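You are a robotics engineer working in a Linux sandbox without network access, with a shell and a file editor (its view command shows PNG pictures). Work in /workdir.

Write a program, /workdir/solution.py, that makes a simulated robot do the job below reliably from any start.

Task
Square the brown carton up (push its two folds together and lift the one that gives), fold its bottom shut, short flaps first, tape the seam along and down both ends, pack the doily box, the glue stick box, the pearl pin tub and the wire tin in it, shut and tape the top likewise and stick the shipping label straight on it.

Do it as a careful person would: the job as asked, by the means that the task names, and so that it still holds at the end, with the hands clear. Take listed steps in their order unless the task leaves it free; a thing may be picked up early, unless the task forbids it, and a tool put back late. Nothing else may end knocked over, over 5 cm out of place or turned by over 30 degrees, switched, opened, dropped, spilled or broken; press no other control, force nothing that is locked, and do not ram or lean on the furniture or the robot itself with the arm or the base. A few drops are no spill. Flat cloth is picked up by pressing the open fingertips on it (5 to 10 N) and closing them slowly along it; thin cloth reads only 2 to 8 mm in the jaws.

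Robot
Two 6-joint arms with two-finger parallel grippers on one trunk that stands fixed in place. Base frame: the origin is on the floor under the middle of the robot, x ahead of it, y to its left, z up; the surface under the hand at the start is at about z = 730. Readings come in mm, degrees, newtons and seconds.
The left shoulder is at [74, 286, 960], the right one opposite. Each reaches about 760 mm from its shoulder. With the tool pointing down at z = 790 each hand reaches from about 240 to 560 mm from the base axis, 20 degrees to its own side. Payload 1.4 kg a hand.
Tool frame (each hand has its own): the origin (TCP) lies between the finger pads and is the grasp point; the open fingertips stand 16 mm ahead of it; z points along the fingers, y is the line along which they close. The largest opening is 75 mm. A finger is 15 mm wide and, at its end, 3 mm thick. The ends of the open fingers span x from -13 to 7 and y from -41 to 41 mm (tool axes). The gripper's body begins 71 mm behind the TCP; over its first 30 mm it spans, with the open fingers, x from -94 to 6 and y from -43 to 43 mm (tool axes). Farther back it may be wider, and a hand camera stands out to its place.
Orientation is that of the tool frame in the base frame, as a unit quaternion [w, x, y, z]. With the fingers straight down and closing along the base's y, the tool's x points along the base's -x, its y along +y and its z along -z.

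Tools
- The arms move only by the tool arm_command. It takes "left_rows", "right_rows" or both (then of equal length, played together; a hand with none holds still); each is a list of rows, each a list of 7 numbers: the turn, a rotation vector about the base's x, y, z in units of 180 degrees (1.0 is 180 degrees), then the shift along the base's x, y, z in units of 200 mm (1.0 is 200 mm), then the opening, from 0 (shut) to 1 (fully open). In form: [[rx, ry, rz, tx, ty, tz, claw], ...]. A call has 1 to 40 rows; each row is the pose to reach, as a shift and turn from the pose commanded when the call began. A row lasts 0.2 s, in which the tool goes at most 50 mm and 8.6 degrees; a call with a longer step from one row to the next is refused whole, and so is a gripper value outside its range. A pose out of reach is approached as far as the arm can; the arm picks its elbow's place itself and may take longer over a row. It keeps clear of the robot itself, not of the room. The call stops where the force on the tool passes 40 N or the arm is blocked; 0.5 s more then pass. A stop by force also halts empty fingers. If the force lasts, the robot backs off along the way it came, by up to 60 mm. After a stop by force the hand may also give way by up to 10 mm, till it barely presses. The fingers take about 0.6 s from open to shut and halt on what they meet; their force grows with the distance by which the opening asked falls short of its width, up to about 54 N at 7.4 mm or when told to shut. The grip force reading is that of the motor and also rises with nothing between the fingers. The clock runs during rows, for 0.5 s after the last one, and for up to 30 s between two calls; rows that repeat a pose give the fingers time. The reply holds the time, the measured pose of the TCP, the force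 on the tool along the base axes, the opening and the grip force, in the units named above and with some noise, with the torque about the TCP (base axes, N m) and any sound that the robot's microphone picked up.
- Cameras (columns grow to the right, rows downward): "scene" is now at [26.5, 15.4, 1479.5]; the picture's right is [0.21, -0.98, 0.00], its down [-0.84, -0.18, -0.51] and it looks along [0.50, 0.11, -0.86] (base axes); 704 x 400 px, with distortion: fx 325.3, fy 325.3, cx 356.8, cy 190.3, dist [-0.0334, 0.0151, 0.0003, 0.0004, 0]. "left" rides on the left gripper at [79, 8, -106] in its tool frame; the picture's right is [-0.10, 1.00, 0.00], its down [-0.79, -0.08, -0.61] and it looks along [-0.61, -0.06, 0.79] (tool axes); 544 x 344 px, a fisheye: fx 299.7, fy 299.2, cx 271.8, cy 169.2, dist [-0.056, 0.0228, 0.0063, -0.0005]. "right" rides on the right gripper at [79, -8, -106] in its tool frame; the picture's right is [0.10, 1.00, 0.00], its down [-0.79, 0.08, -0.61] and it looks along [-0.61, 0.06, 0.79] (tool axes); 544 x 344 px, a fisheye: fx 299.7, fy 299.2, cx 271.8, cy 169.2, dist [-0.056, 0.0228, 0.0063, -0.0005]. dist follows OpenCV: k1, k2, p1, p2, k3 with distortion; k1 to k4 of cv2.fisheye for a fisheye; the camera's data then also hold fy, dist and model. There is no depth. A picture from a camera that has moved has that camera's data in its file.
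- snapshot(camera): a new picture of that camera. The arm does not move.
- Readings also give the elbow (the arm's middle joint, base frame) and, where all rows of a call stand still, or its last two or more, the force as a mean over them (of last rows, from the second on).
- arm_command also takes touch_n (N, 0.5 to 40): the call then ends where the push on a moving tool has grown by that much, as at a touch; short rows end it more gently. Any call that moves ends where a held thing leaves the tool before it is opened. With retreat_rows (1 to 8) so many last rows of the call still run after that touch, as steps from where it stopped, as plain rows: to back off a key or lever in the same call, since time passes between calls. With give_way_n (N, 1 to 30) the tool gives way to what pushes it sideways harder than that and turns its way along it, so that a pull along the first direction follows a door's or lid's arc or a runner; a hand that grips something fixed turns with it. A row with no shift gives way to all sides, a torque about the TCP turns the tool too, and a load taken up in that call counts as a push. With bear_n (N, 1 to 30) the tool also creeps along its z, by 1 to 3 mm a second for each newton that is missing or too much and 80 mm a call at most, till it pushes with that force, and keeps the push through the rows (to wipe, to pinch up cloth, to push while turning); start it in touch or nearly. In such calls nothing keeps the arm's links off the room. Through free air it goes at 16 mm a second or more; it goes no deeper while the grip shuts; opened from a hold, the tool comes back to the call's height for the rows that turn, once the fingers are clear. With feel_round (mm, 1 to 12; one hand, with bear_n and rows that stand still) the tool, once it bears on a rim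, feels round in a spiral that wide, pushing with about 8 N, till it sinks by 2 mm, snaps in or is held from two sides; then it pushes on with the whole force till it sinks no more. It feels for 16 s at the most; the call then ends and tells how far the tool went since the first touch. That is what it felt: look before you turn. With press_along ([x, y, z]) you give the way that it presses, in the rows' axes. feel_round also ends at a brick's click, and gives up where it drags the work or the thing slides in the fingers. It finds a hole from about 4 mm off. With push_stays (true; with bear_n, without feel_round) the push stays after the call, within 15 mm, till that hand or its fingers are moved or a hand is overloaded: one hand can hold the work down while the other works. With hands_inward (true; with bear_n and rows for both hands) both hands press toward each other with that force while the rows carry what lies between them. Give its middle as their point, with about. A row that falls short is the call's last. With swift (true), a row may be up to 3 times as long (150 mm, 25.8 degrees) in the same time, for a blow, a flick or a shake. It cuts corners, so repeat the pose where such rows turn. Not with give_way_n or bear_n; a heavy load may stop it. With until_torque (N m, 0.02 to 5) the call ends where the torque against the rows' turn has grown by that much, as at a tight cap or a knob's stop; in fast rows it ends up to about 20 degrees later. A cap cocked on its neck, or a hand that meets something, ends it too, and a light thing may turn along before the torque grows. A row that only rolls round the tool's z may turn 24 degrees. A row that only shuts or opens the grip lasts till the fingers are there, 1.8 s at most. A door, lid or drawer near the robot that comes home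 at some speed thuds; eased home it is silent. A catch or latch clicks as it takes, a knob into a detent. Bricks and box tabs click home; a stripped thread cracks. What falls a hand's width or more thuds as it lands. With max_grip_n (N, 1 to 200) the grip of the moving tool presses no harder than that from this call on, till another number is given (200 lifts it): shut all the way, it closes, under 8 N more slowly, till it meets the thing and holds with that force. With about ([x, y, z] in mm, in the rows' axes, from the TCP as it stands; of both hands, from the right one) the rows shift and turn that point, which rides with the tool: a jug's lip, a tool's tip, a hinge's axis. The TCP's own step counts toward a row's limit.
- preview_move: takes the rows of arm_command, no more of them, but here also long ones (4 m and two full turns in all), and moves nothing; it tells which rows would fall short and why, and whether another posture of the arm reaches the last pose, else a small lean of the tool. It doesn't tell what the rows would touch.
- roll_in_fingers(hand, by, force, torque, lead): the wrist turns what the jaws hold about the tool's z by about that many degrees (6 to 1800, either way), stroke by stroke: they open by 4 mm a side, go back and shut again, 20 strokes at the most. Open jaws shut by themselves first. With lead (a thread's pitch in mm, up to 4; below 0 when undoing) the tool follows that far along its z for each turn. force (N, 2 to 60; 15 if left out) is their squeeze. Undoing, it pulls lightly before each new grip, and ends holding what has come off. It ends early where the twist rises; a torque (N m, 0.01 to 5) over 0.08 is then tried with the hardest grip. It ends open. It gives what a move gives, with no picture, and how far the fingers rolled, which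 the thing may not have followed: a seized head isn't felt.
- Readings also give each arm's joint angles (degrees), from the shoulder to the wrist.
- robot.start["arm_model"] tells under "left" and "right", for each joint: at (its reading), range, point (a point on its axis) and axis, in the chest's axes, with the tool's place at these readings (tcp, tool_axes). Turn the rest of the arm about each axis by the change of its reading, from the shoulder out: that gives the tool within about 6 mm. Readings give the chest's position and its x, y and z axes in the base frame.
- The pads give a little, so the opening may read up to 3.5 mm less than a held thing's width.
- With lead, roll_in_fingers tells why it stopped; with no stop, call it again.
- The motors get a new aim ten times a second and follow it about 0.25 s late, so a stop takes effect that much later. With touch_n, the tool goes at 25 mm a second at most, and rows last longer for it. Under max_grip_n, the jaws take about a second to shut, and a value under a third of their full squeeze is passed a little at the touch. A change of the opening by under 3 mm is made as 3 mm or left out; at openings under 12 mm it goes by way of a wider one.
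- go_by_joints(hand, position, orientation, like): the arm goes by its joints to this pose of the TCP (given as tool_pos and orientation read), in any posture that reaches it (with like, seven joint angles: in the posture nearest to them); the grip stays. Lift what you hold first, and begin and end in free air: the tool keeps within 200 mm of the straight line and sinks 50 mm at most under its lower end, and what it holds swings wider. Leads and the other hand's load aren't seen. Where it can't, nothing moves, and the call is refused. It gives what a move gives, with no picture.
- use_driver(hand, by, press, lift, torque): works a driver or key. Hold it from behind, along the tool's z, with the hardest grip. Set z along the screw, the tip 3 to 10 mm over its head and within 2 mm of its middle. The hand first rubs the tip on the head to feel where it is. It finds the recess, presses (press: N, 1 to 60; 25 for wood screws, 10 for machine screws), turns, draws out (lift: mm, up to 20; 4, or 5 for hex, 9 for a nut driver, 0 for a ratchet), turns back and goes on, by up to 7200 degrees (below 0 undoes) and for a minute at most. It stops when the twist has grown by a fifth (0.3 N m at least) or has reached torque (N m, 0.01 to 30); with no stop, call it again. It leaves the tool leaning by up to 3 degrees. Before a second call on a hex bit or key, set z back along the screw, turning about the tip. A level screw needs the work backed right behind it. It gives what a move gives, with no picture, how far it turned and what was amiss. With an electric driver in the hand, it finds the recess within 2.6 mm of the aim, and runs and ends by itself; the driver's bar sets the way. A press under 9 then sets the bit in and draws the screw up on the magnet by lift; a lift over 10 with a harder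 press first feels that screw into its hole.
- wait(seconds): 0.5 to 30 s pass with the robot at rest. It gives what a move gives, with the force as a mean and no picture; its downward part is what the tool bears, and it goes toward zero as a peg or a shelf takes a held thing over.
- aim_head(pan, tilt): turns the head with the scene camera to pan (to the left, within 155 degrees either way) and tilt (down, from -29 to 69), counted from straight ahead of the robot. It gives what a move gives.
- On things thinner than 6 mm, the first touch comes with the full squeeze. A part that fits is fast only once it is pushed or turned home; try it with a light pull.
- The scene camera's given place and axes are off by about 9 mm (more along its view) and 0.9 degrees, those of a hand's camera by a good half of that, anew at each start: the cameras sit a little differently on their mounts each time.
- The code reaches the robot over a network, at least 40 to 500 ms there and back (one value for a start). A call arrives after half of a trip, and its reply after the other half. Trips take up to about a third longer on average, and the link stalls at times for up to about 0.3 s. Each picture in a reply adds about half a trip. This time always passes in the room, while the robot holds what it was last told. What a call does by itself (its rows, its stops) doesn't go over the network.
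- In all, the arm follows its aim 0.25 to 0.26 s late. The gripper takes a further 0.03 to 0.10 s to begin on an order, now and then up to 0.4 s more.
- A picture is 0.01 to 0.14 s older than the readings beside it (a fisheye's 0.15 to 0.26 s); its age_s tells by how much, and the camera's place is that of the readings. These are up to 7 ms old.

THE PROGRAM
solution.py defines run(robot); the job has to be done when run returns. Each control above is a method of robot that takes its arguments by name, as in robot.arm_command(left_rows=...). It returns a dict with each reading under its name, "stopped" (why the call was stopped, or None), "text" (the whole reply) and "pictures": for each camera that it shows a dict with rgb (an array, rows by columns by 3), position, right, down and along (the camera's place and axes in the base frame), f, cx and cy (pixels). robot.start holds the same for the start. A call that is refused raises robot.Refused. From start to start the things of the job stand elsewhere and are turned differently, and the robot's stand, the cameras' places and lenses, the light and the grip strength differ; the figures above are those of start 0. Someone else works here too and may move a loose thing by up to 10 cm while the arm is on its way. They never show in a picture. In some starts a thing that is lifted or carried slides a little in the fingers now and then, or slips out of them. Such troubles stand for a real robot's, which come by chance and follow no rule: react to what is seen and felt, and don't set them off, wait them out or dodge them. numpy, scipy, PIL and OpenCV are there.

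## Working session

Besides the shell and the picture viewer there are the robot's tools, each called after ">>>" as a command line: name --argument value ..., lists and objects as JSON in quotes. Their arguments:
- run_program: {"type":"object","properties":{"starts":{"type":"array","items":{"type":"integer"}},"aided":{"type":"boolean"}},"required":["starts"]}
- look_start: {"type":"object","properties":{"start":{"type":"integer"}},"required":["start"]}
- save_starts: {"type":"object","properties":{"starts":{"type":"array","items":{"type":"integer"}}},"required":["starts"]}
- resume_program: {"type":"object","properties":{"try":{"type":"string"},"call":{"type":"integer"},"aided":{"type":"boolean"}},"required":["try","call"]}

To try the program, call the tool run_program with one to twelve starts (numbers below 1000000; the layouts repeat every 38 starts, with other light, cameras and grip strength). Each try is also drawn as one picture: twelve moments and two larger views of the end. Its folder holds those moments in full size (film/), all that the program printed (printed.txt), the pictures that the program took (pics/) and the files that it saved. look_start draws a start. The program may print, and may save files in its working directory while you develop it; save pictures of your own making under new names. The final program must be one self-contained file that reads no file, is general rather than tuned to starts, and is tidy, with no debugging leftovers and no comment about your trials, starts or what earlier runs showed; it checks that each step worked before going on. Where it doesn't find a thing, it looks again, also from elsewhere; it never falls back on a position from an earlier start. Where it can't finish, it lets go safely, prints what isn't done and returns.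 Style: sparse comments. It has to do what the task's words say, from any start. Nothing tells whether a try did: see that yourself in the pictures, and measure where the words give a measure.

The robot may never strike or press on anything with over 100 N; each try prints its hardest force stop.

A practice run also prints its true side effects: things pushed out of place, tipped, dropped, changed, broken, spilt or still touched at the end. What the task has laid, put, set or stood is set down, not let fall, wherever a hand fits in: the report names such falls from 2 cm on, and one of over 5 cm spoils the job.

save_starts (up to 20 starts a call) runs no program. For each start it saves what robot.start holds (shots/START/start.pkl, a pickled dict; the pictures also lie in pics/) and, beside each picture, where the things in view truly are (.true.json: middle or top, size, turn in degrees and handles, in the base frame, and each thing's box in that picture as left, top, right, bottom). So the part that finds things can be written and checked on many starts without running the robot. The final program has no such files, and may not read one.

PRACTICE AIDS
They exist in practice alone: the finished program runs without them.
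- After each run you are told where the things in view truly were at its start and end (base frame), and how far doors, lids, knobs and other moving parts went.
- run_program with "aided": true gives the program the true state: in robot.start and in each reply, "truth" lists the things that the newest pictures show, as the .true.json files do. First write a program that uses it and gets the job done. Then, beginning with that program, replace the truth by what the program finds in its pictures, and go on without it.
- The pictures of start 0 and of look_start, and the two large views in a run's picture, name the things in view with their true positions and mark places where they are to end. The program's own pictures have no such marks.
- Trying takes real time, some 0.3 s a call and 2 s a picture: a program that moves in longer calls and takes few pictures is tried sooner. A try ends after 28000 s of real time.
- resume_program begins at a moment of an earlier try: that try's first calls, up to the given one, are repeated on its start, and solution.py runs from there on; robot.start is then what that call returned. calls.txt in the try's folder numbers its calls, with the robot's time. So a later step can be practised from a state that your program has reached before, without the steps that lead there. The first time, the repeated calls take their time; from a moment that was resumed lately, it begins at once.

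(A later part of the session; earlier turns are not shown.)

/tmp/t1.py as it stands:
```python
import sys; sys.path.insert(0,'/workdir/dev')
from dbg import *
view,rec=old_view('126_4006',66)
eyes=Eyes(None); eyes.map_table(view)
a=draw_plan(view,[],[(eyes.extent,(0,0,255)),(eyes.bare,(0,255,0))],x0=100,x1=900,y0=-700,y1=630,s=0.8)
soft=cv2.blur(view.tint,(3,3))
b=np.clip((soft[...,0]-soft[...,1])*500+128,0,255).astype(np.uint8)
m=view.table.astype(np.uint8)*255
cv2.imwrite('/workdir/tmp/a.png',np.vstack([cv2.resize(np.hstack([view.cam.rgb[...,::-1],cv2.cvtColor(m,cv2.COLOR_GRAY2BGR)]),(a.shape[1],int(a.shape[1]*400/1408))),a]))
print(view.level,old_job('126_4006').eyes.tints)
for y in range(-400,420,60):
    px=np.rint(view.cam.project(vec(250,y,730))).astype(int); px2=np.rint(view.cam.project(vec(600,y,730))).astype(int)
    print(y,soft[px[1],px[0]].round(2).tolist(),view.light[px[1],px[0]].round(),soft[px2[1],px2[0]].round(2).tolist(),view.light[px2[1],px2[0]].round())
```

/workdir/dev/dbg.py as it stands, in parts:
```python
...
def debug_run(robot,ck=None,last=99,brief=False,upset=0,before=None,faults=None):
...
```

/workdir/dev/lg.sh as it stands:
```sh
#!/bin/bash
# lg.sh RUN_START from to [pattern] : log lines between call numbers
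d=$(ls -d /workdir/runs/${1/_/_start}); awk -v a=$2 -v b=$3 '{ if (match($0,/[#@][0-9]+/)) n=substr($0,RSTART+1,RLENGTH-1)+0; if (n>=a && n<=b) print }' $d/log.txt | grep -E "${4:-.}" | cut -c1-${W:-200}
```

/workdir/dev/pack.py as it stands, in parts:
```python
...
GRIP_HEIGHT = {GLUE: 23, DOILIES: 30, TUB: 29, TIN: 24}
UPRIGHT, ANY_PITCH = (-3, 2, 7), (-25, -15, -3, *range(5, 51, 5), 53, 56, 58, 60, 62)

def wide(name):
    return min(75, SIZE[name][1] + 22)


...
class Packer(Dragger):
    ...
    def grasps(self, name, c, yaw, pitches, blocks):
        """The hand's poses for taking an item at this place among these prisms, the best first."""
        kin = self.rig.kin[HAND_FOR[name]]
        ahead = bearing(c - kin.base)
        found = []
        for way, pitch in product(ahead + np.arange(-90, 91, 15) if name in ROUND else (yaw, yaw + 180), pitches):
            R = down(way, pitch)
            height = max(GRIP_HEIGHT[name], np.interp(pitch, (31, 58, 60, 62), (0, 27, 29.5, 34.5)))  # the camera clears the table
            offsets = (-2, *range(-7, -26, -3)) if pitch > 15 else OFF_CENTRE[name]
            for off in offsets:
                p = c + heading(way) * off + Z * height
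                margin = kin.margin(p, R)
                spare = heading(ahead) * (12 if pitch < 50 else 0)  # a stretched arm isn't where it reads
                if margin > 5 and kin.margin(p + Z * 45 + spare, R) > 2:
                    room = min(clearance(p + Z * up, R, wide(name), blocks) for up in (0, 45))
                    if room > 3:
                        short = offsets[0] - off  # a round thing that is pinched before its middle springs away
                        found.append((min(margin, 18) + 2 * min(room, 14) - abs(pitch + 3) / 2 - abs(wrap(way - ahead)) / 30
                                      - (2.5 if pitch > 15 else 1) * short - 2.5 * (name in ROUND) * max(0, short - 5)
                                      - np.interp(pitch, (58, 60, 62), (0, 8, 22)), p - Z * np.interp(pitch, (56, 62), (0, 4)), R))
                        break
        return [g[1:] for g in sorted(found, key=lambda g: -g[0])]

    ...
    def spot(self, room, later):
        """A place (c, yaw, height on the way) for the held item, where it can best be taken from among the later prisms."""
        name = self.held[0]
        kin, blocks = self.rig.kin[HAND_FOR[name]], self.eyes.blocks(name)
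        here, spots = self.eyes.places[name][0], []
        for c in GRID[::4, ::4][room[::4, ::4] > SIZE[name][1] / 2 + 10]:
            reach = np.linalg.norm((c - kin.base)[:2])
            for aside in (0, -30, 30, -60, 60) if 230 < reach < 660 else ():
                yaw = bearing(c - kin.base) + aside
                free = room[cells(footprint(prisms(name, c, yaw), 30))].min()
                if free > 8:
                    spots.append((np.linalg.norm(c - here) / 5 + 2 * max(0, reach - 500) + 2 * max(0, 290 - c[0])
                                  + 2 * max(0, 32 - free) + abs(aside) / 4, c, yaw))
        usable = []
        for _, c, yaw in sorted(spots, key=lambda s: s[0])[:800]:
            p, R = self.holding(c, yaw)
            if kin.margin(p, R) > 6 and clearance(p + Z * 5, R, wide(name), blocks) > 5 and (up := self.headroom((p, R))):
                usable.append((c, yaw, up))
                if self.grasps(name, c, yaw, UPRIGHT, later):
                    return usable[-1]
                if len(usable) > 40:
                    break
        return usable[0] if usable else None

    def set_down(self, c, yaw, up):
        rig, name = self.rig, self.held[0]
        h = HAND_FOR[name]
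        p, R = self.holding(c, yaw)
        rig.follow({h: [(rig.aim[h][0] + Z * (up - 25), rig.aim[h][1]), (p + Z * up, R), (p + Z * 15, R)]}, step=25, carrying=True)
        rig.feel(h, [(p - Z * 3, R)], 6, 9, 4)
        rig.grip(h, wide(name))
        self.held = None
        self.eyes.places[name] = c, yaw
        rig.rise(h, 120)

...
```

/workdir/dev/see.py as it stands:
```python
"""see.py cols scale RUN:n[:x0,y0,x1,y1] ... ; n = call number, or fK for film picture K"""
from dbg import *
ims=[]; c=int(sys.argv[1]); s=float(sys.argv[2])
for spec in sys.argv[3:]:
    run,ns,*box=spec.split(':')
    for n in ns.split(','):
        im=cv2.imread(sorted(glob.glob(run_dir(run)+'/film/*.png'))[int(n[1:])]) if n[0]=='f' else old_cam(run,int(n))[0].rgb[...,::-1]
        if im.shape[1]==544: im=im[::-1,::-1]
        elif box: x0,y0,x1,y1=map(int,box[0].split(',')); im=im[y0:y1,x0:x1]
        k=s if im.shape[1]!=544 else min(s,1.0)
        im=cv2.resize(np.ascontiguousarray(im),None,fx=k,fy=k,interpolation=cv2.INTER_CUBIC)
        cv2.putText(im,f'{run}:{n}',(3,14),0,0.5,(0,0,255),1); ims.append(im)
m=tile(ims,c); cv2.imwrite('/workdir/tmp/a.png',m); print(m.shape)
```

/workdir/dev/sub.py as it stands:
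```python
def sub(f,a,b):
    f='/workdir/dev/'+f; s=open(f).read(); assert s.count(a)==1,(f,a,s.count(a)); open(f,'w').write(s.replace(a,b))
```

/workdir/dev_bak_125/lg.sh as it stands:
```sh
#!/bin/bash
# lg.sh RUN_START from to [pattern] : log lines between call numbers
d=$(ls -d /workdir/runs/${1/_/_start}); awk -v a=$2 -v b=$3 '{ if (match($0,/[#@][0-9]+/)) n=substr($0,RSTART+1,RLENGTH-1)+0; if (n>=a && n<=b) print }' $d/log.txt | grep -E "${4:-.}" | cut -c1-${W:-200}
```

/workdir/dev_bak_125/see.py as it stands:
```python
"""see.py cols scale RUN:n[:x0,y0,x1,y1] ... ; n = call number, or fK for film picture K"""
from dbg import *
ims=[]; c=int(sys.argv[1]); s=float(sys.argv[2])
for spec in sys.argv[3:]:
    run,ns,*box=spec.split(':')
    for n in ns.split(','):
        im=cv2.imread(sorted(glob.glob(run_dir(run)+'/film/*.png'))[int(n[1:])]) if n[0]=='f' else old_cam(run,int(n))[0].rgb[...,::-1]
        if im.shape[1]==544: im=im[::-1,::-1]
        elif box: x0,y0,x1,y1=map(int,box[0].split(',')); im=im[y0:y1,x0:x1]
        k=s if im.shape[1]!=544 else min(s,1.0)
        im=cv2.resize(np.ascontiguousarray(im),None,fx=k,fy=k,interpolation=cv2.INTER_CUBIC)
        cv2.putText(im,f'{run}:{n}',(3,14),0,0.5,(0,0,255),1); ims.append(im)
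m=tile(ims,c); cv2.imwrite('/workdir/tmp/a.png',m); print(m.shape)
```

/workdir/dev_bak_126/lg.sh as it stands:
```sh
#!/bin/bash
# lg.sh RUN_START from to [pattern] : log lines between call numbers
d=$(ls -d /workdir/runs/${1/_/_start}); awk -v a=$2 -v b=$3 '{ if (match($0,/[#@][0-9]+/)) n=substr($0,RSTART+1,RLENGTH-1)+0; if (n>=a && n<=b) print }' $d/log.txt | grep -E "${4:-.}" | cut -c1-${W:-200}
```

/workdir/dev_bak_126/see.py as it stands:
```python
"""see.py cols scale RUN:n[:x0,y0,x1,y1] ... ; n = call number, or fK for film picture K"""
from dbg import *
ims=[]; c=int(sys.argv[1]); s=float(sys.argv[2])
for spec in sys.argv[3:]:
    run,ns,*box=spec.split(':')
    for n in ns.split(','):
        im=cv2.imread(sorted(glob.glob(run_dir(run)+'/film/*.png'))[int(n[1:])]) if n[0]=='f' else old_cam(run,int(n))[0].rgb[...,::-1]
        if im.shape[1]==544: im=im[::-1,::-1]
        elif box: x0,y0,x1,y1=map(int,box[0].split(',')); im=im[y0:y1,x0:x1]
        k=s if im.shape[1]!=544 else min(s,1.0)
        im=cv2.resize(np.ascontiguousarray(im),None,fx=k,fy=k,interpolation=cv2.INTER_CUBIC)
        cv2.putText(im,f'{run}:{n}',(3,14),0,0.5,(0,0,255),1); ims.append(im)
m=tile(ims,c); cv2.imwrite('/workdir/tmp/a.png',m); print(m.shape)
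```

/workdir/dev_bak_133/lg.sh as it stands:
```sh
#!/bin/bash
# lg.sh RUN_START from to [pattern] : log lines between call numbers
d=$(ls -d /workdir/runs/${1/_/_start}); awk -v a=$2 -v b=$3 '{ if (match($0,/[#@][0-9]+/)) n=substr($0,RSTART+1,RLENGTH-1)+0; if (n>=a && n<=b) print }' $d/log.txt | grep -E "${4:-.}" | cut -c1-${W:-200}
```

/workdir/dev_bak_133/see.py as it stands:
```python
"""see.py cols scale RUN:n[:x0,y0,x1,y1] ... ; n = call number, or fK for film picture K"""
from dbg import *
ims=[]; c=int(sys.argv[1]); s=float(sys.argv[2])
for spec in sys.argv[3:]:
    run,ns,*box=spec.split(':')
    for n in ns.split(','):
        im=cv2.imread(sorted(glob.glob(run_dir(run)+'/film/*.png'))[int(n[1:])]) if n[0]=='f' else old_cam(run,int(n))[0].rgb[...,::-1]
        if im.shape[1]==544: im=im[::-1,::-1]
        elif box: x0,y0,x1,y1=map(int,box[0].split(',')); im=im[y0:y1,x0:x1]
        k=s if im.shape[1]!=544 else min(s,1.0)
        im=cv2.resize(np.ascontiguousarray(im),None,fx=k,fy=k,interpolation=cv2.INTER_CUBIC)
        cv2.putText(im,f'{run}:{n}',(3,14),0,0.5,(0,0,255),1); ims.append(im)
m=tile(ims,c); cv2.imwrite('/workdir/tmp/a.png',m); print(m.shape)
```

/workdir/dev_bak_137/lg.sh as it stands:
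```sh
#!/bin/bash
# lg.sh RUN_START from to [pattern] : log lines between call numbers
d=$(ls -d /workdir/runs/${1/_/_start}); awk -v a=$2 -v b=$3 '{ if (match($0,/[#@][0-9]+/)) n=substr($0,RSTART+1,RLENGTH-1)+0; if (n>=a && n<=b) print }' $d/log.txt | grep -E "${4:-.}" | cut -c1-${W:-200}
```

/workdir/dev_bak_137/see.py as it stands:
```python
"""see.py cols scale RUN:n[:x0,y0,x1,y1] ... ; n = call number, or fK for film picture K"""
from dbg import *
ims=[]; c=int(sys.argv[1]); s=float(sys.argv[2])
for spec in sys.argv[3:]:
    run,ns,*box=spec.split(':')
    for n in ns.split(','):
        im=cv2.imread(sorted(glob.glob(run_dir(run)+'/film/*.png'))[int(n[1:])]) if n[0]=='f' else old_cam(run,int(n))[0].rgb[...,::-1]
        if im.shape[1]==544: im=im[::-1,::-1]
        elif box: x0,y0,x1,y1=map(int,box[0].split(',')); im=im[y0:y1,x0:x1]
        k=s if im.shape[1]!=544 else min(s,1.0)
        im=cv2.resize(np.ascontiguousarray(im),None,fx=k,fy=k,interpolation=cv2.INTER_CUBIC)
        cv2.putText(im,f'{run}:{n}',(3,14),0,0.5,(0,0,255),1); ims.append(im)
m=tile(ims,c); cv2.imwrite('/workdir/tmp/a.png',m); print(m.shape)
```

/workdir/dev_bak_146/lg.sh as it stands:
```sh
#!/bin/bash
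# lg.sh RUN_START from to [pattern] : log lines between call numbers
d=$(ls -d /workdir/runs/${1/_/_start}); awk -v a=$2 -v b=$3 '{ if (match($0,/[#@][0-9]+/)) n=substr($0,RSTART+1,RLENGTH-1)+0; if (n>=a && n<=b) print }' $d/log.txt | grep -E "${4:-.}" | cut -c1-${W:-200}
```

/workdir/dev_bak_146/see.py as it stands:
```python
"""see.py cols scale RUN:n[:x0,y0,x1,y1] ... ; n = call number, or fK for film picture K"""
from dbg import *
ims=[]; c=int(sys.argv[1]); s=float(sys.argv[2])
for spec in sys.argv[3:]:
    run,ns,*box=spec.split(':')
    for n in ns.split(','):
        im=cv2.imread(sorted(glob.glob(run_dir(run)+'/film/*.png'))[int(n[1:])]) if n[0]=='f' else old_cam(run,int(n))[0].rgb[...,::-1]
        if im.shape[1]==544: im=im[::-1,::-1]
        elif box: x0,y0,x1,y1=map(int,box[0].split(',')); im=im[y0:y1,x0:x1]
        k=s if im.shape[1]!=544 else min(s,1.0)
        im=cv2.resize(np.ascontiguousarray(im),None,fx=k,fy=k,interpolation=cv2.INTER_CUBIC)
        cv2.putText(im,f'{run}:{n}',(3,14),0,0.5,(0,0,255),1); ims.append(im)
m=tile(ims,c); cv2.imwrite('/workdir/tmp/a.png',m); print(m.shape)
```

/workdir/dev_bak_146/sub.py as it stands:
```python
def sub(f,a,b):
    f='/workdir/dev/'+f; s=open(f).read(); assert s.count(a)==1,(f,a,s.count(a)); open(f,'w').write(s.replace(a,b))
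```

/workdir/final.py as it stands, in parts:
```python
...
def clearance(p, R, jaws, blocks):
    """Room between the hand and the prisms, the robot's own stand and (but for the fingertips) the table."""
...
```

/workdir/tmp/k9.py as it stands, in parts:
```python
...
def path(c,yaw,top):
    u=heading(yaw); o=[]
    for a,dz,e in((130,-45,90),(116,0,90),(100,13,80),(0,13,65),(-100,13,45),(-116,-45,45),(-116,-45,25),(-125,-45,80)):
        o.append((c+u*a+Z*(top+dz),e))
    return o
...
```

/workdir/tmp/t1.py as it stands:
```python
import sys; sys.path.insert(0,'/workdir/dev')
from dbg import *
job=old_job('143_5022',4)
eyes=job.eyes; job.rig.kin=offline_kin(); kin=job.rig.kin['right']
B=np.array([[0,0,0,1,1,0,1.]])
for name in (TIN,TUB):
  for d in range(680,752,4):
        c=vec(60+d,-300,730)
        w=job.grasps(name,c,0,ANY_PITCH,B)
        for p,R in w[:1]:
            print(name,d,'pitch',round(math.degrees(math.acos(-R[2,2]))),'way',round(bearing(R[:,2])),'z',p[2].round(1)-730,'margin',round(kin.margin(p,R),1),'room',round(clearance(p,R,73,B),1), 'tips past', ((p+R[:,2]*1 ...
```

```bash
cd /workdir/dev; python3 see.py 3 1 146_5022:184,206,209
```

```text
(344, 1632, 3)
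```

View /workdir/tmp/a.png

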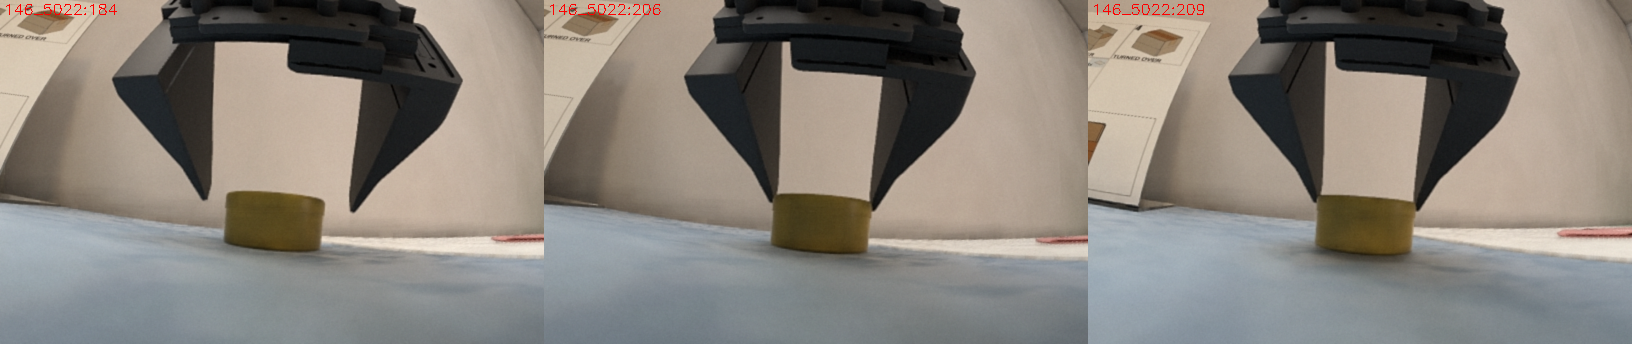

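```bash
cd /workdir/dev; python3 - <<'E'
from sub import sub
sub('pack.py',"53, 56, 58, 60, 62)","53, 56, 58, 60, 61)")
sub('pack.py',"(31, 58, 60, 62), (0, 27, 29.5, 34.5)","(31, 58, 60, 61), (0, 27, 29.5, 32)")
sub('pack.py',"np.interp(pitch, (58, 60, 62), (0, 8, 22)), p - Z * np.interp(pitch, (56, 62), (0, 4)), R))","np.interp(pitch, (58, 60, 61), (0, 8, 16)), p - Z * np.interp(pitch, (56, 61), (0, 5)), R))")
sub('pack.py',"clearance(p + Z * 5, R, wide(name), blocks) > 5 and","clearance(p + Z * 10, R, wide(name), blocks) > 5 and")
E
python3 /workdir/tmp/t1.py | head -18; cat > /workdir/solution.py <<'E'
import sys; sys.path.insert(0,'/workdir/dev')
from dbg import *
def run(robot): debug_run(robot,'142_5022/4',last=4)
E
```

```text
wire tin 680 pitch 50 way 0 z 24.0 margin 19.4 room 23.0 tips past 10.3
wire tin 684 pitch 53 way 0 z 24.0 margin 24.1 room 15.5 tips past 10.8
wire tin 688 pitch 53 way 0 z 24.0 margin 20.6 room 15.5 tips past 10.8
wire tin 692 pitch 53 way 0 z 24.0 margin 16.6 room 15.5 tips past 10.8
wire tin 696 pitch 53 way 0 z 24.0 margin 11.8 room 15.5 tips past 10.8
wire tin 700 pitch 56 way 0 z 25.0 margin 17.4 room 9.0 tips past 11.3
wire tin 704 pitch 56 way 0 z 25.0 margin 12.8 room 9.0 tips past 11.3
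wire tin 708 pitch 58 way 0 z 25.0 margin 14.5 room 4.1 tips past 11.6
wire tin 712 pitch 58 way 0 z 25.0 margin 9.1 room 4.1 tips past 11.6
wire tin 716 pitch 58 way 0 z 25.0 margin 10.6 room 4.1 tips past 6.6
wire tin 720 pitch 61 way 0 z 27.0 margin 8.6 room -1.4 tips past 12.0
wire tin 724 pitch 60 way 0 z 25.5 margin 5.8 room -0.4 tips past 6.9
wire tin 728 pitch 61 way 0 z 27.0 margin 8.6 room -1.4 tips past 4.0
wire tin 732 pitch 61 way 0 z 27.0 margin 6.9 room -1.4 tips past 1.0
wire tin 736 pitch 61 way 0 z 27.0 margin 5.0 room -1.4 tips past -2.0
wire tin 740 pitch 61 way 0 z 27.0 margin 8.6 room -1.4 tips past -8.0
wire tin 744 pitch 61 way 0 z 27.0 margin 6.9 room -1.4 tips past -11.0
pearl pin tub 680 pitch 50 way 0 z 29.0 margin 19.6 room 28.0 tips past 10.3
```

>>> resume_program --try "141_start5022" --call 185 --aided true

```text
start 5022: the program ran to its end; ended at 334 s after 19 calls; force stops 0; side effects: none; picture: runs/147_start5022/film.png
truly, at the start (base frame, mm): brown carton middle [428.0, -118.0, 732.0], turned -79.0 degrees; doily box middle [341.0, 159.0, 746.0], turned 22.0 degrees; brown carton inside top [389.0, -125.0, 803.0], turned -79.0 degrees; glue stick box middle [407.0, 292.0, 741.0], turned -25.0 degrees; pearl pin tub middle [703.0, -320.0, 747.0], turned -118.0 degrees; wire tin middle [748.0, -397.0, 743.0], turned -61.0 degrees; shipping label middle [580.0, 295.0, 805.0], turned -113.0 degrees; doily ruffle middle [285.0, 504.0, 769.0], turned 31.0 degrees; ribbon bow middle [390.0, 524.0, 762.0], turned 101.0 degrees; doily ruffle middle [351.0, 604.0, 769.0], turned -63.0 degrees; doily ruffle middle [268.0, 588.0, 769.0], turned -110.0 degrees; doily ruffle middle [202.0, 488.0, 769.0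], turned -16.0 degrees; pick board middle [277.0, 546.0, 743.0], turned -79.0 degrees; doily ruffle middle [186.0, 572.0, 769.0], turned -157.0 degrees; brown carton back bottom flap middle [375.0, -271.0, 741.0], turned to 0.0 degrees (shut 90.0, open 0.0); brown carton front bottom flap middle [348.0, -134.0, 732.0], turned to 0.0 degrees (shut 90.0, open 0.0)
truly, at the end (base frame, mm): brown carton middle [358.0, -112.0, 846.0], turned -46.0 degrees; doily box middle [302.0, 234.0, 746.0], turned -14.0 degrees; brown carton inside top [409.0, -63.0, 886.0], turned -46.0 degrees; glue stick box middle [407.0, 292.0, 741.0], turned -25.0 degrees; pearl pin tub middle [553.0, -295.0, 747.0], turned -115.0 degrees; wire tin middle [752.0, -477.0, 743.0], turned -60.0 degrees; shipping label middle [580.0, 295.0, 805.0], turned -113.0 degrees; doily ruffle middle [285.0, 504.0, 769.0], turned 31.0 degrees; doily ruffle middle [202.0, 488.0, 769.0], turned -16.0 degrees; ribbon bow middle [390.0, 524.0, 762.0], turned 101.0 degrees; doily ruffle middle [268.0, 588.0, 769.0], turned -110.0 degrees; doily ruffle middle [186.0, 572.0, 769.0], turned -157.0 degrees; pick board middle [277.0, 546.0, 743.0], turned -79.0 degrees; doily ruffle middle [351.0, 604.0, 769.0], turned -63.0 degrees; teal tape gun middle [484.0, -461.0, 759.0], turned 55.0 degrees; brown carton front bottom flap middle [378.0, -93.0, 914.0], turned to 52.5 degrees (shut 90.0, open 0.0)
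truly, parts that move: brown carton back bottom flap turns from 90 (shut) to 0 (open) degrees: 0 at the start, 0 to 0 on the way, 0 at the end; brown carton front bottom flap turns from 90 (shut) to 0 (open) degrees: 0 at the start, 0 to 52.5 on the way, 52.5 at the end; brown carton right wall turns from 90 (shut) to 0 (open) degrees: 87.3 at the start, 87.3 to 87.3 on the way, 87.3 at the end; brown carton right top flap turns from 90 (shut) to 0 (open) degrees: -0 at the start, -0 to -0 on the way, -0 at the end
== 4 getting the tape gun ready call 160 t0 | c[358, -112, 846] y-46 t90 bbf=50 fbf=52 ftf=2 lbf=89 lw=87 rbf=90
== 5 taping the bottom call 179 t334 | c[358, -112, 846] y-46 t90 bbf=50 fbf=52 ftf=2 lbf=89 lw=87 rbf=90
```

```bash
cd /workdir; tail -2 runs/147_start5022/calls.txt; cat > /workdir/solution.py <<'E'
import sys; sys.path.insert(0,'/workdir/dev')
from dbg import *
def run(robot): debug_run(robot,'142_5022/4',brief=True)
E
```

```text
203 334.0 s go_by_joints
204 334.2 s snapshot
```

>>> resume_program --try "141_start5022" --call 185 --aided true

```text
start 5022: the program ran to its end; ended at 1060 s after 384 calls; force stops 0; side effects: none; picture: runs/148_start5022/film.png
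truly, at the start (base frame, mm): brown carton middle [428.0, -118.0, 732.0], turned -79.0 degrees; doily box middle [341.0, 159.0, 746.0], turned 22.0 degrees; brown carton inside top [389.0, -125.0, 803.0], turned -79.0 degrees; glue stick box middle [407.0, 292.0, 741.0], turned -25.0 degrees; pearl pin tub middle [703.0, -320.0, 747.0], turned -118.0 degrees; wire tin middle [748.0, -397.0, 743.0], turned -61.0 degrees; shipping label middle [580.0, 295.0, 805.0], turned -113.0 degrees; doily ruffle middle [285.0, 504.0, 769.0], turned 31.0 degrees; ribbon bow middle [390.0, 524.0, 762.0], turned 101.0 degrees; doily ruffle middle [351.0, 604.0, 769.0], turned -63.0 degrees; doily ruffle middle [268.0, 588.0, 769.0], turned -110.0 degrees; doily ruffle middle [202.0, 488.0, 769.0], turned -16.0 degrees; pick board middle [277.0, 546.0, 743.0], turned -79.0 degrees; doily ruffle middle [186.0, 572.0, 769.0], turned -157.0 degrees; brown carton back bottom flap middle [375.0, -271.0, 741.0], turned to 0.0 degrees (shut 90.0, open 0.0); brown carton front bottom flap middle [348.0, -134.0, 732.0], turned to 0.0 degrees (shut 90.0, open 0.0)
truly, at the end (base frame, mm): brown carton middle [463.0, -11.0, 777.0], turned -49.0 degrees; shipping label middle [396.0, -70.0, 825.0], turned -142.0 degrees; doily ruffle middle [285.0, 504.0, 769.0], turned 31.0 degrees; doily ruffle middle [202.0, 488.0, 769.0], turned -16.0 degrees; ribbon bow middle [390.0, 524.0, 762.0], turned 101.0 degrees; doily ruffle middle [268.0, 588.0, 769.0], turned -110.0 degrees; doily ruffle middle [186.0, 572.0, 769.0], turned -157.0 degrees; pick board middle [277.0, 546.0, 743.0], turned -79.0 degrees; doily ruffle middle [351.0, 604.0, 769.0], turned -63.0 degrees; teal tape gun middle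 [496.0, -483.0, 759.0], turned 16.0 degrees; brown carton back wall middle [360.0, -111.0, 777.0], turned to 92.7 degrees (shut 90.0, open 0.0); brown carton back top flap middle [386.0, -87.0, 823.0], turned to 90.2 degrees (shut 90.0, open 0.0); label feeder middle [604.0, 285.0, 767.0], turned -113.0 degrees; brown carton right top flap middle [454.0, -112.0, 819.0], turned to 90.3 degrees (shut 90.0, open 0.0); brown carton right wall middle [478.0, -138.0, 777.0], turned to 87.3 degrees (shut 90.0, open 0.0)
truly, parts that move: brown carton back bottom flap turns from 90 (shut) to 0 (open) degrees: 0 at the start, 0 to 90.3 on the way, 90 at the end; brown carton front bottom flap turns from 90 (shut) to 0 (open) degrees: 0 at the start, 0 to 90.4 on the way, 90 at the end; brown carton right wall turns from 90 (shut) to 0 (open) degrees: 87.3 at the start, 87.3 to 87.3 on the way, 87.3 at the end; brown carton right top flap turns from 90 (shut) to 0 (open) degrees: -0 at the start, -0.6 to 162.4 on the way, 90.3 at the end; brown carton left bottom flap turns from 90 (shut) to 0 (open) degrees: 88.7 at the start, 88.7 to 90 on the way, 89.7 at the end; brown carton left wall turns from 90 (shut) to 0 (open) degrees: 87.3 at the start, 87.2 to 87.3 on the way, 87.3 at the end; brown carton right bottom flap turns from 90 (shut) to 0 (open) degrees: 91 at the start, 89.7 to 91 on the way, 89.7 at the end; brown carton back wall turns from 90 (shut) to 0 (open) degrees: 92.7 at the start, 92.7 to 92.8 on the way, 92.7 at the end
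@245 taped [1.0, 1.0, 1.0] 0.4s
  #321 set_down:131<relocate:150  R [ 456.5 -307.2  769.3] F[2.  0.3 1.1] o34.0  stopped in row 19 (right hand): the held thing left the tool; the commanded pose is now the measured one 
!! #321 Upset stopped in row 19 (right hand): the held thing left the tool; the commanded pose is now the measured one set_down:131<relocate:150
@490 taped [1.0, 1.0, 1.0] 0.4s
  ~ label -4.763648986816406 1.0170821791320406
== done call 544 t1060 c[463, -11, 777] y-49 t90 bbf=90 btf=90 fbf=90 ftf=90 lbf=90 ltf=90 lw=87 rbf=90 rtf=90 | doily -19,-6,23 y6 t0 | glue 3,56,18 y6 t0 | pearl 0,-2,56 y-20 t0 | wire -54,-8,52 y8 t0 | shipping -3,-18,95 y87 t0
```

```bash
cd /workdir/dev; W=200 ./lg.sh 148_5022 305 360 | cut -c1-190 | head -80
```

```text
  #305 look_in:199<packed:204  L [327.3  14.9 944.9] F[ 2.9 -3.   0.1] o74.8   
  #306 view:37<look_in:200 {'seconds': 0.5} L [327.   15.1 944.5] F[ 1.1 -1.5  0.3] o74.8 R [ 268.7 -436.2  995.7] F[0.5 1.4 0.4] o0.0   
  #308 packed:205<pack:242  L [ 283.   404.7 1005.6] F[-0.9 -0.5  0.3] o74.8   
@309 packed True 0.1s
== 9 packing the wire tin call 309 t592 | c[405, 46, 777] y-46 t90 bbf=90 fbf=90 lbf=90 lw=87 rbf=90 | doily -26,-14,23 y1 t4 | glue 1,46,18 y1 t0
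@310 carton [363.1  -0.3] -44.8 skew 92.2 [0.5 3.8 2.  5. ] agree 0.84 err [7.3 5.9] 1.2 -0.5 | c[405, 46, 777] y-46 t90 bbf=90 fbf=90 lbf=90 lw=87 rbf=90 0.3s
@311 locate wire tin worth 0.81 [ 759.7 -471.2    0. ] err [7.7 5.8] 0.0 0.0s
@312 locate wire tin worth 0.81 [ 761.9 -471.9    0. ] err [9.9 5.1] 0.0 0.0s
  #313 take:60<relocate:148  R [ 751.3 -474.1  793.1] F[-0.4 -0.1  1.6] o75.1   
  #314 view:37<confirm:128 {'seconds': 0.5} L [ 283.3  406.3 1004.5] F[ 0.  -0.4  0.3] o74.8 R [ 750.2 -474.1  791.1] F[ 2.6 -0.5 -0.5] o75.1   
@315 confirm wire tin  err [11.  5.] 0.0
  ? #316 pick:70<take:63 margin 2 gap 999 plate 417
  #316 pick:70<take:63 {'touch_n': 32} R [ 750.7 -473.5  748.5] F[-4.6  0.8  1.1] o75.1   
  ? #317 pick:71<take:63 margin -2 gap 999 plate 419
  #317 pick:71<take:63 {'touch_n': 32} R [ 751.7 -472.9  747.2] F[ 2.1 -1.1  7.5] o75.1   
  ? #318 pick:74<take:63 margin -2 gap 999 plate 419
  #318 pick:74<take:63 {'max_grip_n': 7} R [ 752.  -473.9  748. ] F[ 3.6 -0.8  7. ] o49.6   
  ? #319 pick:75<take:63 margin -2 gap 999 plate 419
  #319 pick:75<take:63 {'max_grip_n': 18} R [ 751.6 -473.3  747.9] F[-7.2  1.9  8.5] o49.3   
  #320 pick:81<take:63  R [ 752.9 -473.8  776.6] F[-2.6  0.6  0.8] o49.3   
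@320 spot (array([ 460., -304.,  730.]), -0.5587558296562612, 75) 0.6s
  #321 set_down:131<relocate:150  R [ 456.5 -307.2  769.3] F[2.  0.3 1.1] o34.0  stopped in row 19 (right hand): the held thing left the tool; the commanded pose is now the measured one 
!! #321 Upset stopped in row 19 (right hand): the held thing left the tool; the commanded pose is now the measured one set_down:131<relocate:150
  #322 withdraw:26<attempt:18 {'seconds': 1.5} L [ 283.1  406.7 1004.5] F[ 0.8 -0.9  0.6] o74.8 R [ 456.3 -307.   769. ] F[-0.7  0.2  0.6] o0.0   
  #323 withdraw:37<attempt:18 {'max_grip_n': 200} L [ 283.1  406.7 1004.5] F[0.3 0.4 0.3] o74.8 R [ 456.4 -307.1  769. ] F[0.5 0.2 0.2] o11.9   
  #324 withdraw:38<attempt:18  L [ 283.1  406.7 1004.5] F[ 0.  -0.8 -1. ] o74.8 R [ 433.7 -307.2  809.7] F[ 0.8  0.7 -2.2] o11.9   
  #325 withdraw:40<attempt:18  R [ 268.2 -434.9  995.7] F[ 0.4  1.2 -0.5] o11.9   
@327 carton [362.8  -0.2] -44.2 skew 92.4 [0.5 3.8 0.  5. ] agree 0.84 err [7. 6.] 1.8 -0.3 | c[405, 46, 777] y-46 t90 bbf=90 fbf=90 lbf=90 lw=87 rbf=90 0.2s
@328 locate wire tin worth 0.80 [ 482.4 -295.4    0. ] err [7.4 3.6] 0.0 0.0s
  #329 take:60<pack:236  R [ 478.7 -299.9  800.9] F[ 1.  -0.2 -0.4] o75.1   
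  #330 view:37<confirm:128 {'seconds': 0.5} L [ 283.1  406.7 1004.5] F[1.  0.6 0.3] o74.8 R [ 478.6 -299.9  800.9] F[-0.5 -0.1  0. ] o75.1   
@331 confirm wire tin  err [6.1 4. ] 0.0
  #332 pick:70<take:63 {'touch_n': 12} R [ 475.4 -300.7  753.9] F[-0.6 -0.9  1.1] o75.1   
  #333 pick:74<take:63 {'max_grip_n': 7} R [ 475.3 -300.2  752.6] F[-0.6 -0.3 -0.4] o50.0   
  #334 pick:75<take:63 {'max_grip_n': 18} R [ 475.3 -300.4  752.6] F[0.  0.1 0.4] o50.0   
  #335 pick:81<take:63  R [ 474.8 -300.9  775.5] F[ 0.3 -0.2 -1.4] o50.0   
  #336 stow:186<pack:241  R [322.8  26.5 943.8] F[-2.5 -2.4 -2. ] o50.0   
@337 expect [-0.8  0.   0. ] c[405, 46, 777] y-46 t90 bbf=90 fbf=90 lbf=90 lw=87 rbf=90
  #338 stow:188<pack:241  R [314.   20.2 840.4] F[ 0.1 -0.7 -0.8] o50.0   
  #339 stow:190<pack:241 {'touch_n': 8} R [305.6  21.6 793.3] F[-2.1 -2.4  3.9] o50.0   
  #340 stow:194<pack:241 {'max_grip_n': 200} R [304.9  21.2 792.5] F[-0.5 -0.8  1.1] o59.2   
  #341 stow:196<pack:241  R [321.6  27.4 944.3] F[2.4 3.1 0.8] o59.2   
  #342 look_in:199<packed:204  R [335.2  15.4 942.6] F[-1.8 -1.2 -0.8] o75.1   
  #343 view:37<look_in:200 {'seconds': 0.5} L [ 283.1  406.8 1004.6] F[ 0.6 -0.9 -0.7] o74.8 R [335.3  15.4 942.6] F[-0.7 -1.1 -0.2] o75.1   
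  #345 packed:205<pack:242  R [ 267.1 -436.8  995.5] F[-0.9  1.2 -1.7] o75.1   
@346 packed True 0.2s
== 10 packing the pearl pin tub call 346 t660 | c[405, 46, 777] y-46 t90 bbf=90 fbf=90 lbf=90 lw=87 rbf=90 | doily -27,-13,23 y1 t0 | glue 1,46,18 y1 t0 | wire -61,-12,52 y2 t0
@347 carton [362.    0.4] -45.1 skew 91.4 [2.2 2.  0.  5. ] agree 0.84 err [6.2 6.6] 0.9 -1.3 | c[405, 46, 777] y-46 t90 bbf=90 fbf=90 lbf=90 lw=87 rbf=90 0.3s
@348 locate pearl pin tub worth 0.88 [ 557.3 -289.5    0. ] err [4.3 5.5] 0.0 0.1s
  #349 take:60<pack:236  R [ 553.2 -295.7  801.4] F[-4.2 -0.4  0.7] o75.1   
  #350 view:37<confirm:128 {'seconds': 0.5} L [ 283.1  406.8 1004.6] F[-0.2  0.1 -0.9] o74.8 R [ 553.3 -295.8  801.5] F[-2.7  0.1  0.4] o75.1   
@351 confirm pearl pin tub  err [5.5 4.9] 0.0
  #352 pick:70<take:63 {'touch_n': 12} R [ 556.1 -297.   757.6] F[-1.2  0.2  0.8] o75.1   
  #353 pick:74<take:63 {'max_grip_n': 7} R [ 555.4 -296.4  756. ] F[-3.3 -0.9  0.1] o50.3   
  #354 pick:75<take:63 {'max_grip_n': 18} R [ 555.5 -296.5  756.1] F[-0.2  0.1  0.5] o50.0   
  #355 pick:81<take:63  R [ 554.2 -296.8  779.4] F[ 0.6  1.1 -1.2] o50.0   
  #356 stow:186<pack:241  R [354.1  -6.6 947.2] F[ 2.4  1.8 -1.6] o50.0   
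@357 expect [-0.9 -0.4  0.8] c[405, 46, 777] y-46 t90 bbf=90 fbf=90 lbf=90 lw=87 rbf=90
  #358 stow:188<pack:241  R [346.8 -13.3 844.2] F[-0.5 -0.3  0.6] o50.0   
  #359 stow:190<pack:241 {'touch_n': 8} R [343.  -14.  796.8] F[1.5 0.2 4.7] o50.0   
  #360 stow:194<pack:241 {'max_grip_n': 200} R [341.3 -14.7 794.6] F[-0.9 -0.4  0.5] o60.2   
```

```bash
cd /workdir/dev; python3 - <<'E'
from sub import sub
sub('pack.py',"(p + Z * up, R), (p + Z * 15, R)]}, step=25","(p + Z * up, R), (p + Z * 22, R)]}, step=25")
E
cat > /workdir/solution.py <<'E'
import sys; sys.path.insert(0,'/workdir/dev')
from dbg import *
def run(robot): debug_run(robot,brief=True,last=4)
E
```

```text
(no output)
```

>>> run_program --starts '[6082,6120,6158,6196,6234,6106,6144,6182,6096,6134,6081,6105]' --aided true

```text
start 6082: the program ran to its end; ended at 359 s after 210 calls; force stops 0; side effects: none; picture: runs/149_start6082/film.png
truly, at the start (base frame, mm): brown carton middle [386.0, 0.0, 732.0], turned -88.0 degrees; doily box middle [496.0, 194.0, 746.0], turned -64.0 degrees; brown carton inside top [347.0, -1.0, 803.0], turned -88.0 degrees; glue stick box middle [346.0, 247.0, 741.0], turned -36.0 degrees; pearl pin tub middle [630.0, -142.0, 747.0], turned 127.0 degrees; wire tin middle [788.0, -315.0, 743.0], turned 159.0 degrees; shipping label middle [539.0, 330.0, 805.0], turned -91.0 degrees; brown carton left wall middle [385.0, 30.0, 738.0], turned to 2.0 degrees (shut 90.0, open 0.0); brown carton left bottom flap middle [308.0, 27.0, 738.0], turned to 0.0 degrees (shut 90.0, open 0.0); brown carton left top flap middle [463.0, 33.0, 738.0], turned to 0.0 degrees (shut 90.0, open 0.0); brown carton front bottom flap middle [305.0, -3.0,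 732.0], turned to 0.0 degrees (shut 90.0, open 0.0); brown carton front top flap middle [467.0, 3.0, 732.0], turned to 0.0 degrees (shut 90.0, open 0.0); label feeder middle [565.0, 330.0, 767.0], turned -91.0 degrees; teal tape gun middle [497.0, -400.0, 759.0], turned 16.0 degrees; brown carton back wall middle [391.0, -140.0, 741.0], turned to 178.0 degrees (shut 90.0, open 0.0); brown carton back bottom flap middle [310.0, -143.0, 741.0], turned to 0.0 degrees (shut 90.0, open 0.0)
truly, at the end (base frame, mm): brown carton middle [360.0, -111.0, 846.0], turned -44.0 degrees; doily box middle [504.0, 208.0, 746.0], turned -12.0 degrees; brown carton inside top [410.0, -59.0, 886.0], turned -44.0 degrees; glue stick box middle [346.0, 247.0, 741.0], turned -36.0 degrees; pearl pin tub middle [525.0, -270.0, 747.0], turned 145.0 degrees; wire tin middle [430.0, -301.0, 743.0], turned 159.0 degrees; shipping label middle [539.0, 330.0, 805.0], turned -91.0 degrees; doily ruffle middle [285.0, 574.0, 769.0], turned 31.0 degrees; doily ruffle middle [202.0, 558.0, 769.0], turned -16.0 degrees; ribbon bow middle [390.0, 595.0, 762.0], turned 101.0 degrees; doily ruffle middle [268.0, 659.0, 769.0], turned -110.0 degrees; doily ruffle middle [186.0, 643.0, 769.0], turned -157.0 degrees; pick board middle [277.0, 617.0, 743.0], turned -79.0 degrees; teal tape gun middle [514.0, -419.0, 759.0], turned 64.0 degrees; doily ruffle middle [351.0, 675.0, 769.0], turned -63.0 degrees; brown carton front bottom flap middle [380.0, -90.0, 914.0], turned to 52.6 degrees (shut 90.0, open 0.0)
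truly, parts that move: brown carton left wall turns from 90 (shut) to 0 (open) degrees: 2 at the start, 2 to 135 on the way, 87.2 at the end; brown carton left bottom flap turns from 90 (shut) to 0 (open) degrees: 0 at the start, -4.9 to 99.2 on the way, 88.7 at the end; brown carton left top flap turns from 90 (shut) to 0 (open) degrees: 0 at the start, 0 to 0 on the way, 0 at the end; brown carton front bottom flap turns from 90 (shut) to 0 (open) degrees: 0 at the start, -0.3 to 90.5 on the way, 52.6 at the end; brown carton front top flap turns from 90 (shut) to 0 (open) degrees: 0 at the start, 0 to 1.9 on the way, 1.9 at the end; brown carton back wall turns from 90 (shut) to 0 (open) degrees: 178 at the start, 45 to 178 on the way, 92.8 at the end; brown carton back bottom flap turns from 90 (shut) to 0 (open) degrees: 0 at the start, -1.4 to 90.4 on the way, 50.2 at the end; brown carton right bottom flap turns from 90 (shut) to 0 (open) degrees: -0 at the start, -0 to 159.6 on the way, 90.9 at the end

start 6120: the program ran to its end; ended at 326 s after 194 calls; force stops 0; side effects: none; picture: runs/149_start6120/film.png
truly, at the start (base frame, mm): brown carton middle [386.0, 0.0, 732.0], turned -88.0 degrees; doily box middle [496.0, 194.0, 746.0], turned -64.0 degrees; brown carton inside top [347.0, -1.0, 803.0], turned -88.0 degrees; glue stick box middle [346.0, 247.0, 741.0], turned -36.0 degrees; pearl pin tub middle [630.0, -142.0, 747.0], turned 127.0 degrees; wire tin middle [788.0, -315.0, 743.0], turned 159.0 degrees; shipping label middle [539.0, 330.0, 805.0], turned -91.0 degrees; doily ruffle middle [202.0, 558.0, 769.0], turned -16.0 degrees; doily ruffle middle [285.0, 574.0, 769.0], turned 31.0 degrees; doily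 ruffle middle [186.0, 643.0, 769.0], turned -157.0 degrees; doily ruffle middle [268.0, 659.0, 769.0], turned -110.0 degrees; ribbon bow middle [390.0, 595.0, 762.0], turned 101.0 degrees; pick board middle [277.0, 617.0, 743.0], turned -79.0 degrees; teal tape gun middle [497.0, -400.0, 759.0], turned 16.0 degrees; doily ruffle middle [351.0, 675.0, 769.0], turned -63.0 degrees; brown carton right bottom flap middle [315.0, -173.0, 734.0], turned to -0.0 degrees (shut 90.0, open 0.0)
truly, at the end (base frame, mm): brown carton middle [360.0, -92.0, 846.0], turned -44.0 degrees; doily box middle [496.0, 194.0, 746.0], turned -64.0 degrees; brown carton inside top [410.0, -40.0, 886.0], turned -44.0 degrees; glue stick box middle [346.0, 247.0, 741.0], turned -36.0 degrees; pearl pin tub middle [510.0, -251.0, 747.0], turned 118.0 degrees; wire tin middle [428.0, -300.0, 743.0], turned 159.0 degrees; shipping label middle [539.0, 330.0, 805.0], turned -91.0 degrees; doily ruffle middle [202.0, 558.0, 769.0], turned -16.0 degrees; doily ruffle middle [285.0, 574.0, 769.0], turned 31.0 degrees; ribbon bow middle [390.0, 595.0, 762.0], turned 101.0 degrees; doily ruffle middle [186.0, 643.0, 769.0], turned -157.0 degrees; doily ruffle middle [268.0, 659.0, 769.0], turned -110.0 degrees; pick board middle [277.0, 617.0, 743.0], turned -79.0 degrees; doily ruffle middle [351.0, 675.0, 769.0], turned -63.0 degrees; teal tape gun middle [517.0, -415.0, 759.0], turned 64.0 degrees; label feeder middle [565.0, 330.0, 767.0], turned -91.0 degrees
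truly, parts that move: brown carton right bottom flap turns from 90 (shut) to 0 (open) degrees: -0 at the start, -0 to 161.8 on the way, 90.9 at the end; brown carton left wall turns from 90 (shut) to 0 (open) degrees: 2 at the start, 2 to 135 on the way, 87.2 at the end; brown carton left bottom flap turns from 90 (shut) to 0 (open) degrees: 0 at the start, -5.2 to 101.3 on the way, 88.7 at the end; brown carton left top flap turns from 90 (shut) to 0 (open) degrees: 0 at the start, 0 to 0 on the way, 0 at the end; brown carton front bottom flap turns from 90 (shut) to 0 (open) degrees: 0 at the start, -0.4 to 90.5 on the way, 52.6 at the end; brown carton front top flap turns from 90 (shut) to 0 (open) degrees: 0 at the start, -3 to 1.5 on the way, 0 at the end; brown carton back wall turns from 90 (shut) to 0 (open) degrees: 178 at the start, 45 to 178 on the way, 92.8 at the end; brown carton back bottom flap turns from 90 (shut) to 0 (open) degrees: 0 at the start, -1.3 to 90.4 on the way, 50.2 at the end

start 6158: the program ran to its end; ended at 312 s after 195 calls; force stops 0; side effects: none; picture: runs/149_start6158/film.png
truly, at the start (base frame, mm): brown carton middle [386.0, 0.0, 732.0], turned -88.0 degrees; doily box middle [496.0, 194.0, 746.0], turned -64.0 degrees; brown carton inside top [347.0, -1.0, 803.0], turned -88.0 degrees; glue stick box middle [346.0, 247.0, 741.0], turned -36.0 degrees; pearl pin tub middle [630.0, -142.0, 747.0], turned 127.0 degrees; wire tin middle [788.0, -315.0, 743.0], turned 159.0 degrees; shipping label middle [539.0, 330.0, 805.0], turned -91.0 degrees; brown carton back bottom flap middle [310.0, -143.0, 741.0], turned to 0.0 degrees (shut 90.0, open 0.0); brown carton back wall middle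 [391.0, -140.0, 741.0], turned to 178.0 degrees (shut 90.0, open 0.0); doily ruffle middle [202.0, 558.0, 769.0], turned -16.0 degrees; doily ruffle middle [285.0, 574.0, 769.0], turned 31.0 degrees; brown carton front bottom flap middle [305.0, -3.0, 732.0], turned to 0.0 degrees (shut 90.0, open 0.0); brown carton back top flap middle [472.0, -137.0, 741.0], turned to 0.0 degrees (shut 90.0, open 0.0); doily ruffle middle [186.0, 643.0, 769.0], turned -157.0 degrees; brown carton left bottom flap middle [308.0, 27.0, 738.0], turned to 0.0 degrees (shut 90.0, open 0.0); doily ruffle middle [268.0, 659.0, 769.0], turned -110.0 degrees
truly, at the end (base frame, mm): brown carton middle [361.0, -105.0, 846.0], turned -44.0 degrees; doily box middle [496.0, 194.0, 746.0], turned -64.0 degrees; brown carton inside top [411.0, -54.0, 886.0], turned -44.0 degrees; glue stick box middle [346.0, 247.0, 741.0], turned -36.0 degrees; pearl pin tub middle [477.0, -268.0, 747.0], turned 116.0 degrees; wire tin middle [415.0, -331.0, 743.0], turned -175.0 degrees; shipping label middle [539.0, 330.0, 805.0], turned -91.0 degrees; doily ruffle middle [202.0, 558.0, 769.0], turned -16.0 degrees; doily ruffle middle [285.0, 574.0, 769.0], turned 31.0 degrees; ribbon bow middle [390.0, 595.0, 762.0], turned 101.0 degrees; doily ruffle middle [186.0, 643.0, 769.0], turned -157.0 degrees; doily ruffle middle [268.0, 659.0, 769.0], turned -110.0 degrees; pick board middle [277.0, 617.0, 743.0], turned -79.0 degrees; teal tape gun middle [513.0, -417.0, 759.0], turned 64.0 degrees; doily ruffle middle [351.0, 675.0, 769.0], turned -63.0 degrees; brown carton front bottom flap middle [381.0, -85.0, 914.0], turned to 52.6 degrees (shut 90.0, open 0.0)
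truly, parts that move: brown carton back bottom flap turns from 90 (shut) to 0 (open) degrees: 0 at the start, -1.4 to 90.3 on the way, 50 at the end; brown carton back wall turns from 90 (shut) to 0 (open) degrees: 178 at the start, 45 to 178 on the way, 92.8 at the end; brown carton front bottom flap turns from 90 (shut) to 0 (open) degrees: 0 at the start, -0.2 to 90.4 on the way, 52.6 at the end; brown carton back top flap turns from 90 (shut) to 0 (open) degrees: 0 at the start, 0 to 3.6 on the way, 0.8 at the end; brown carton left bottom flap turns from 90 (shut) to 0 (open) degrees: 0 at the start, -5.3 to 100.9 on the way, 88.7 at the end; brown carton left wall turns from 90 (shut) to 0 (open) degrees: 2 at the start, 2 to 135 on the way, 87.2 at the end; brown carton left top flap turns from 90 (shut) to 0 (open) degrees: 0 at the start, 0 to 0 on the way, 0 at the end; brown carton front top flap turns from 90 (shut) to 0 (open) degrees: 0 at the start, -1.4 to 1.3 on the way, 1.3 at the end

start 6196: the program ran to its end; ended at 347 s after 192 calls; force stops 0; side effects: none; picture: runs/149_start6196/film.png
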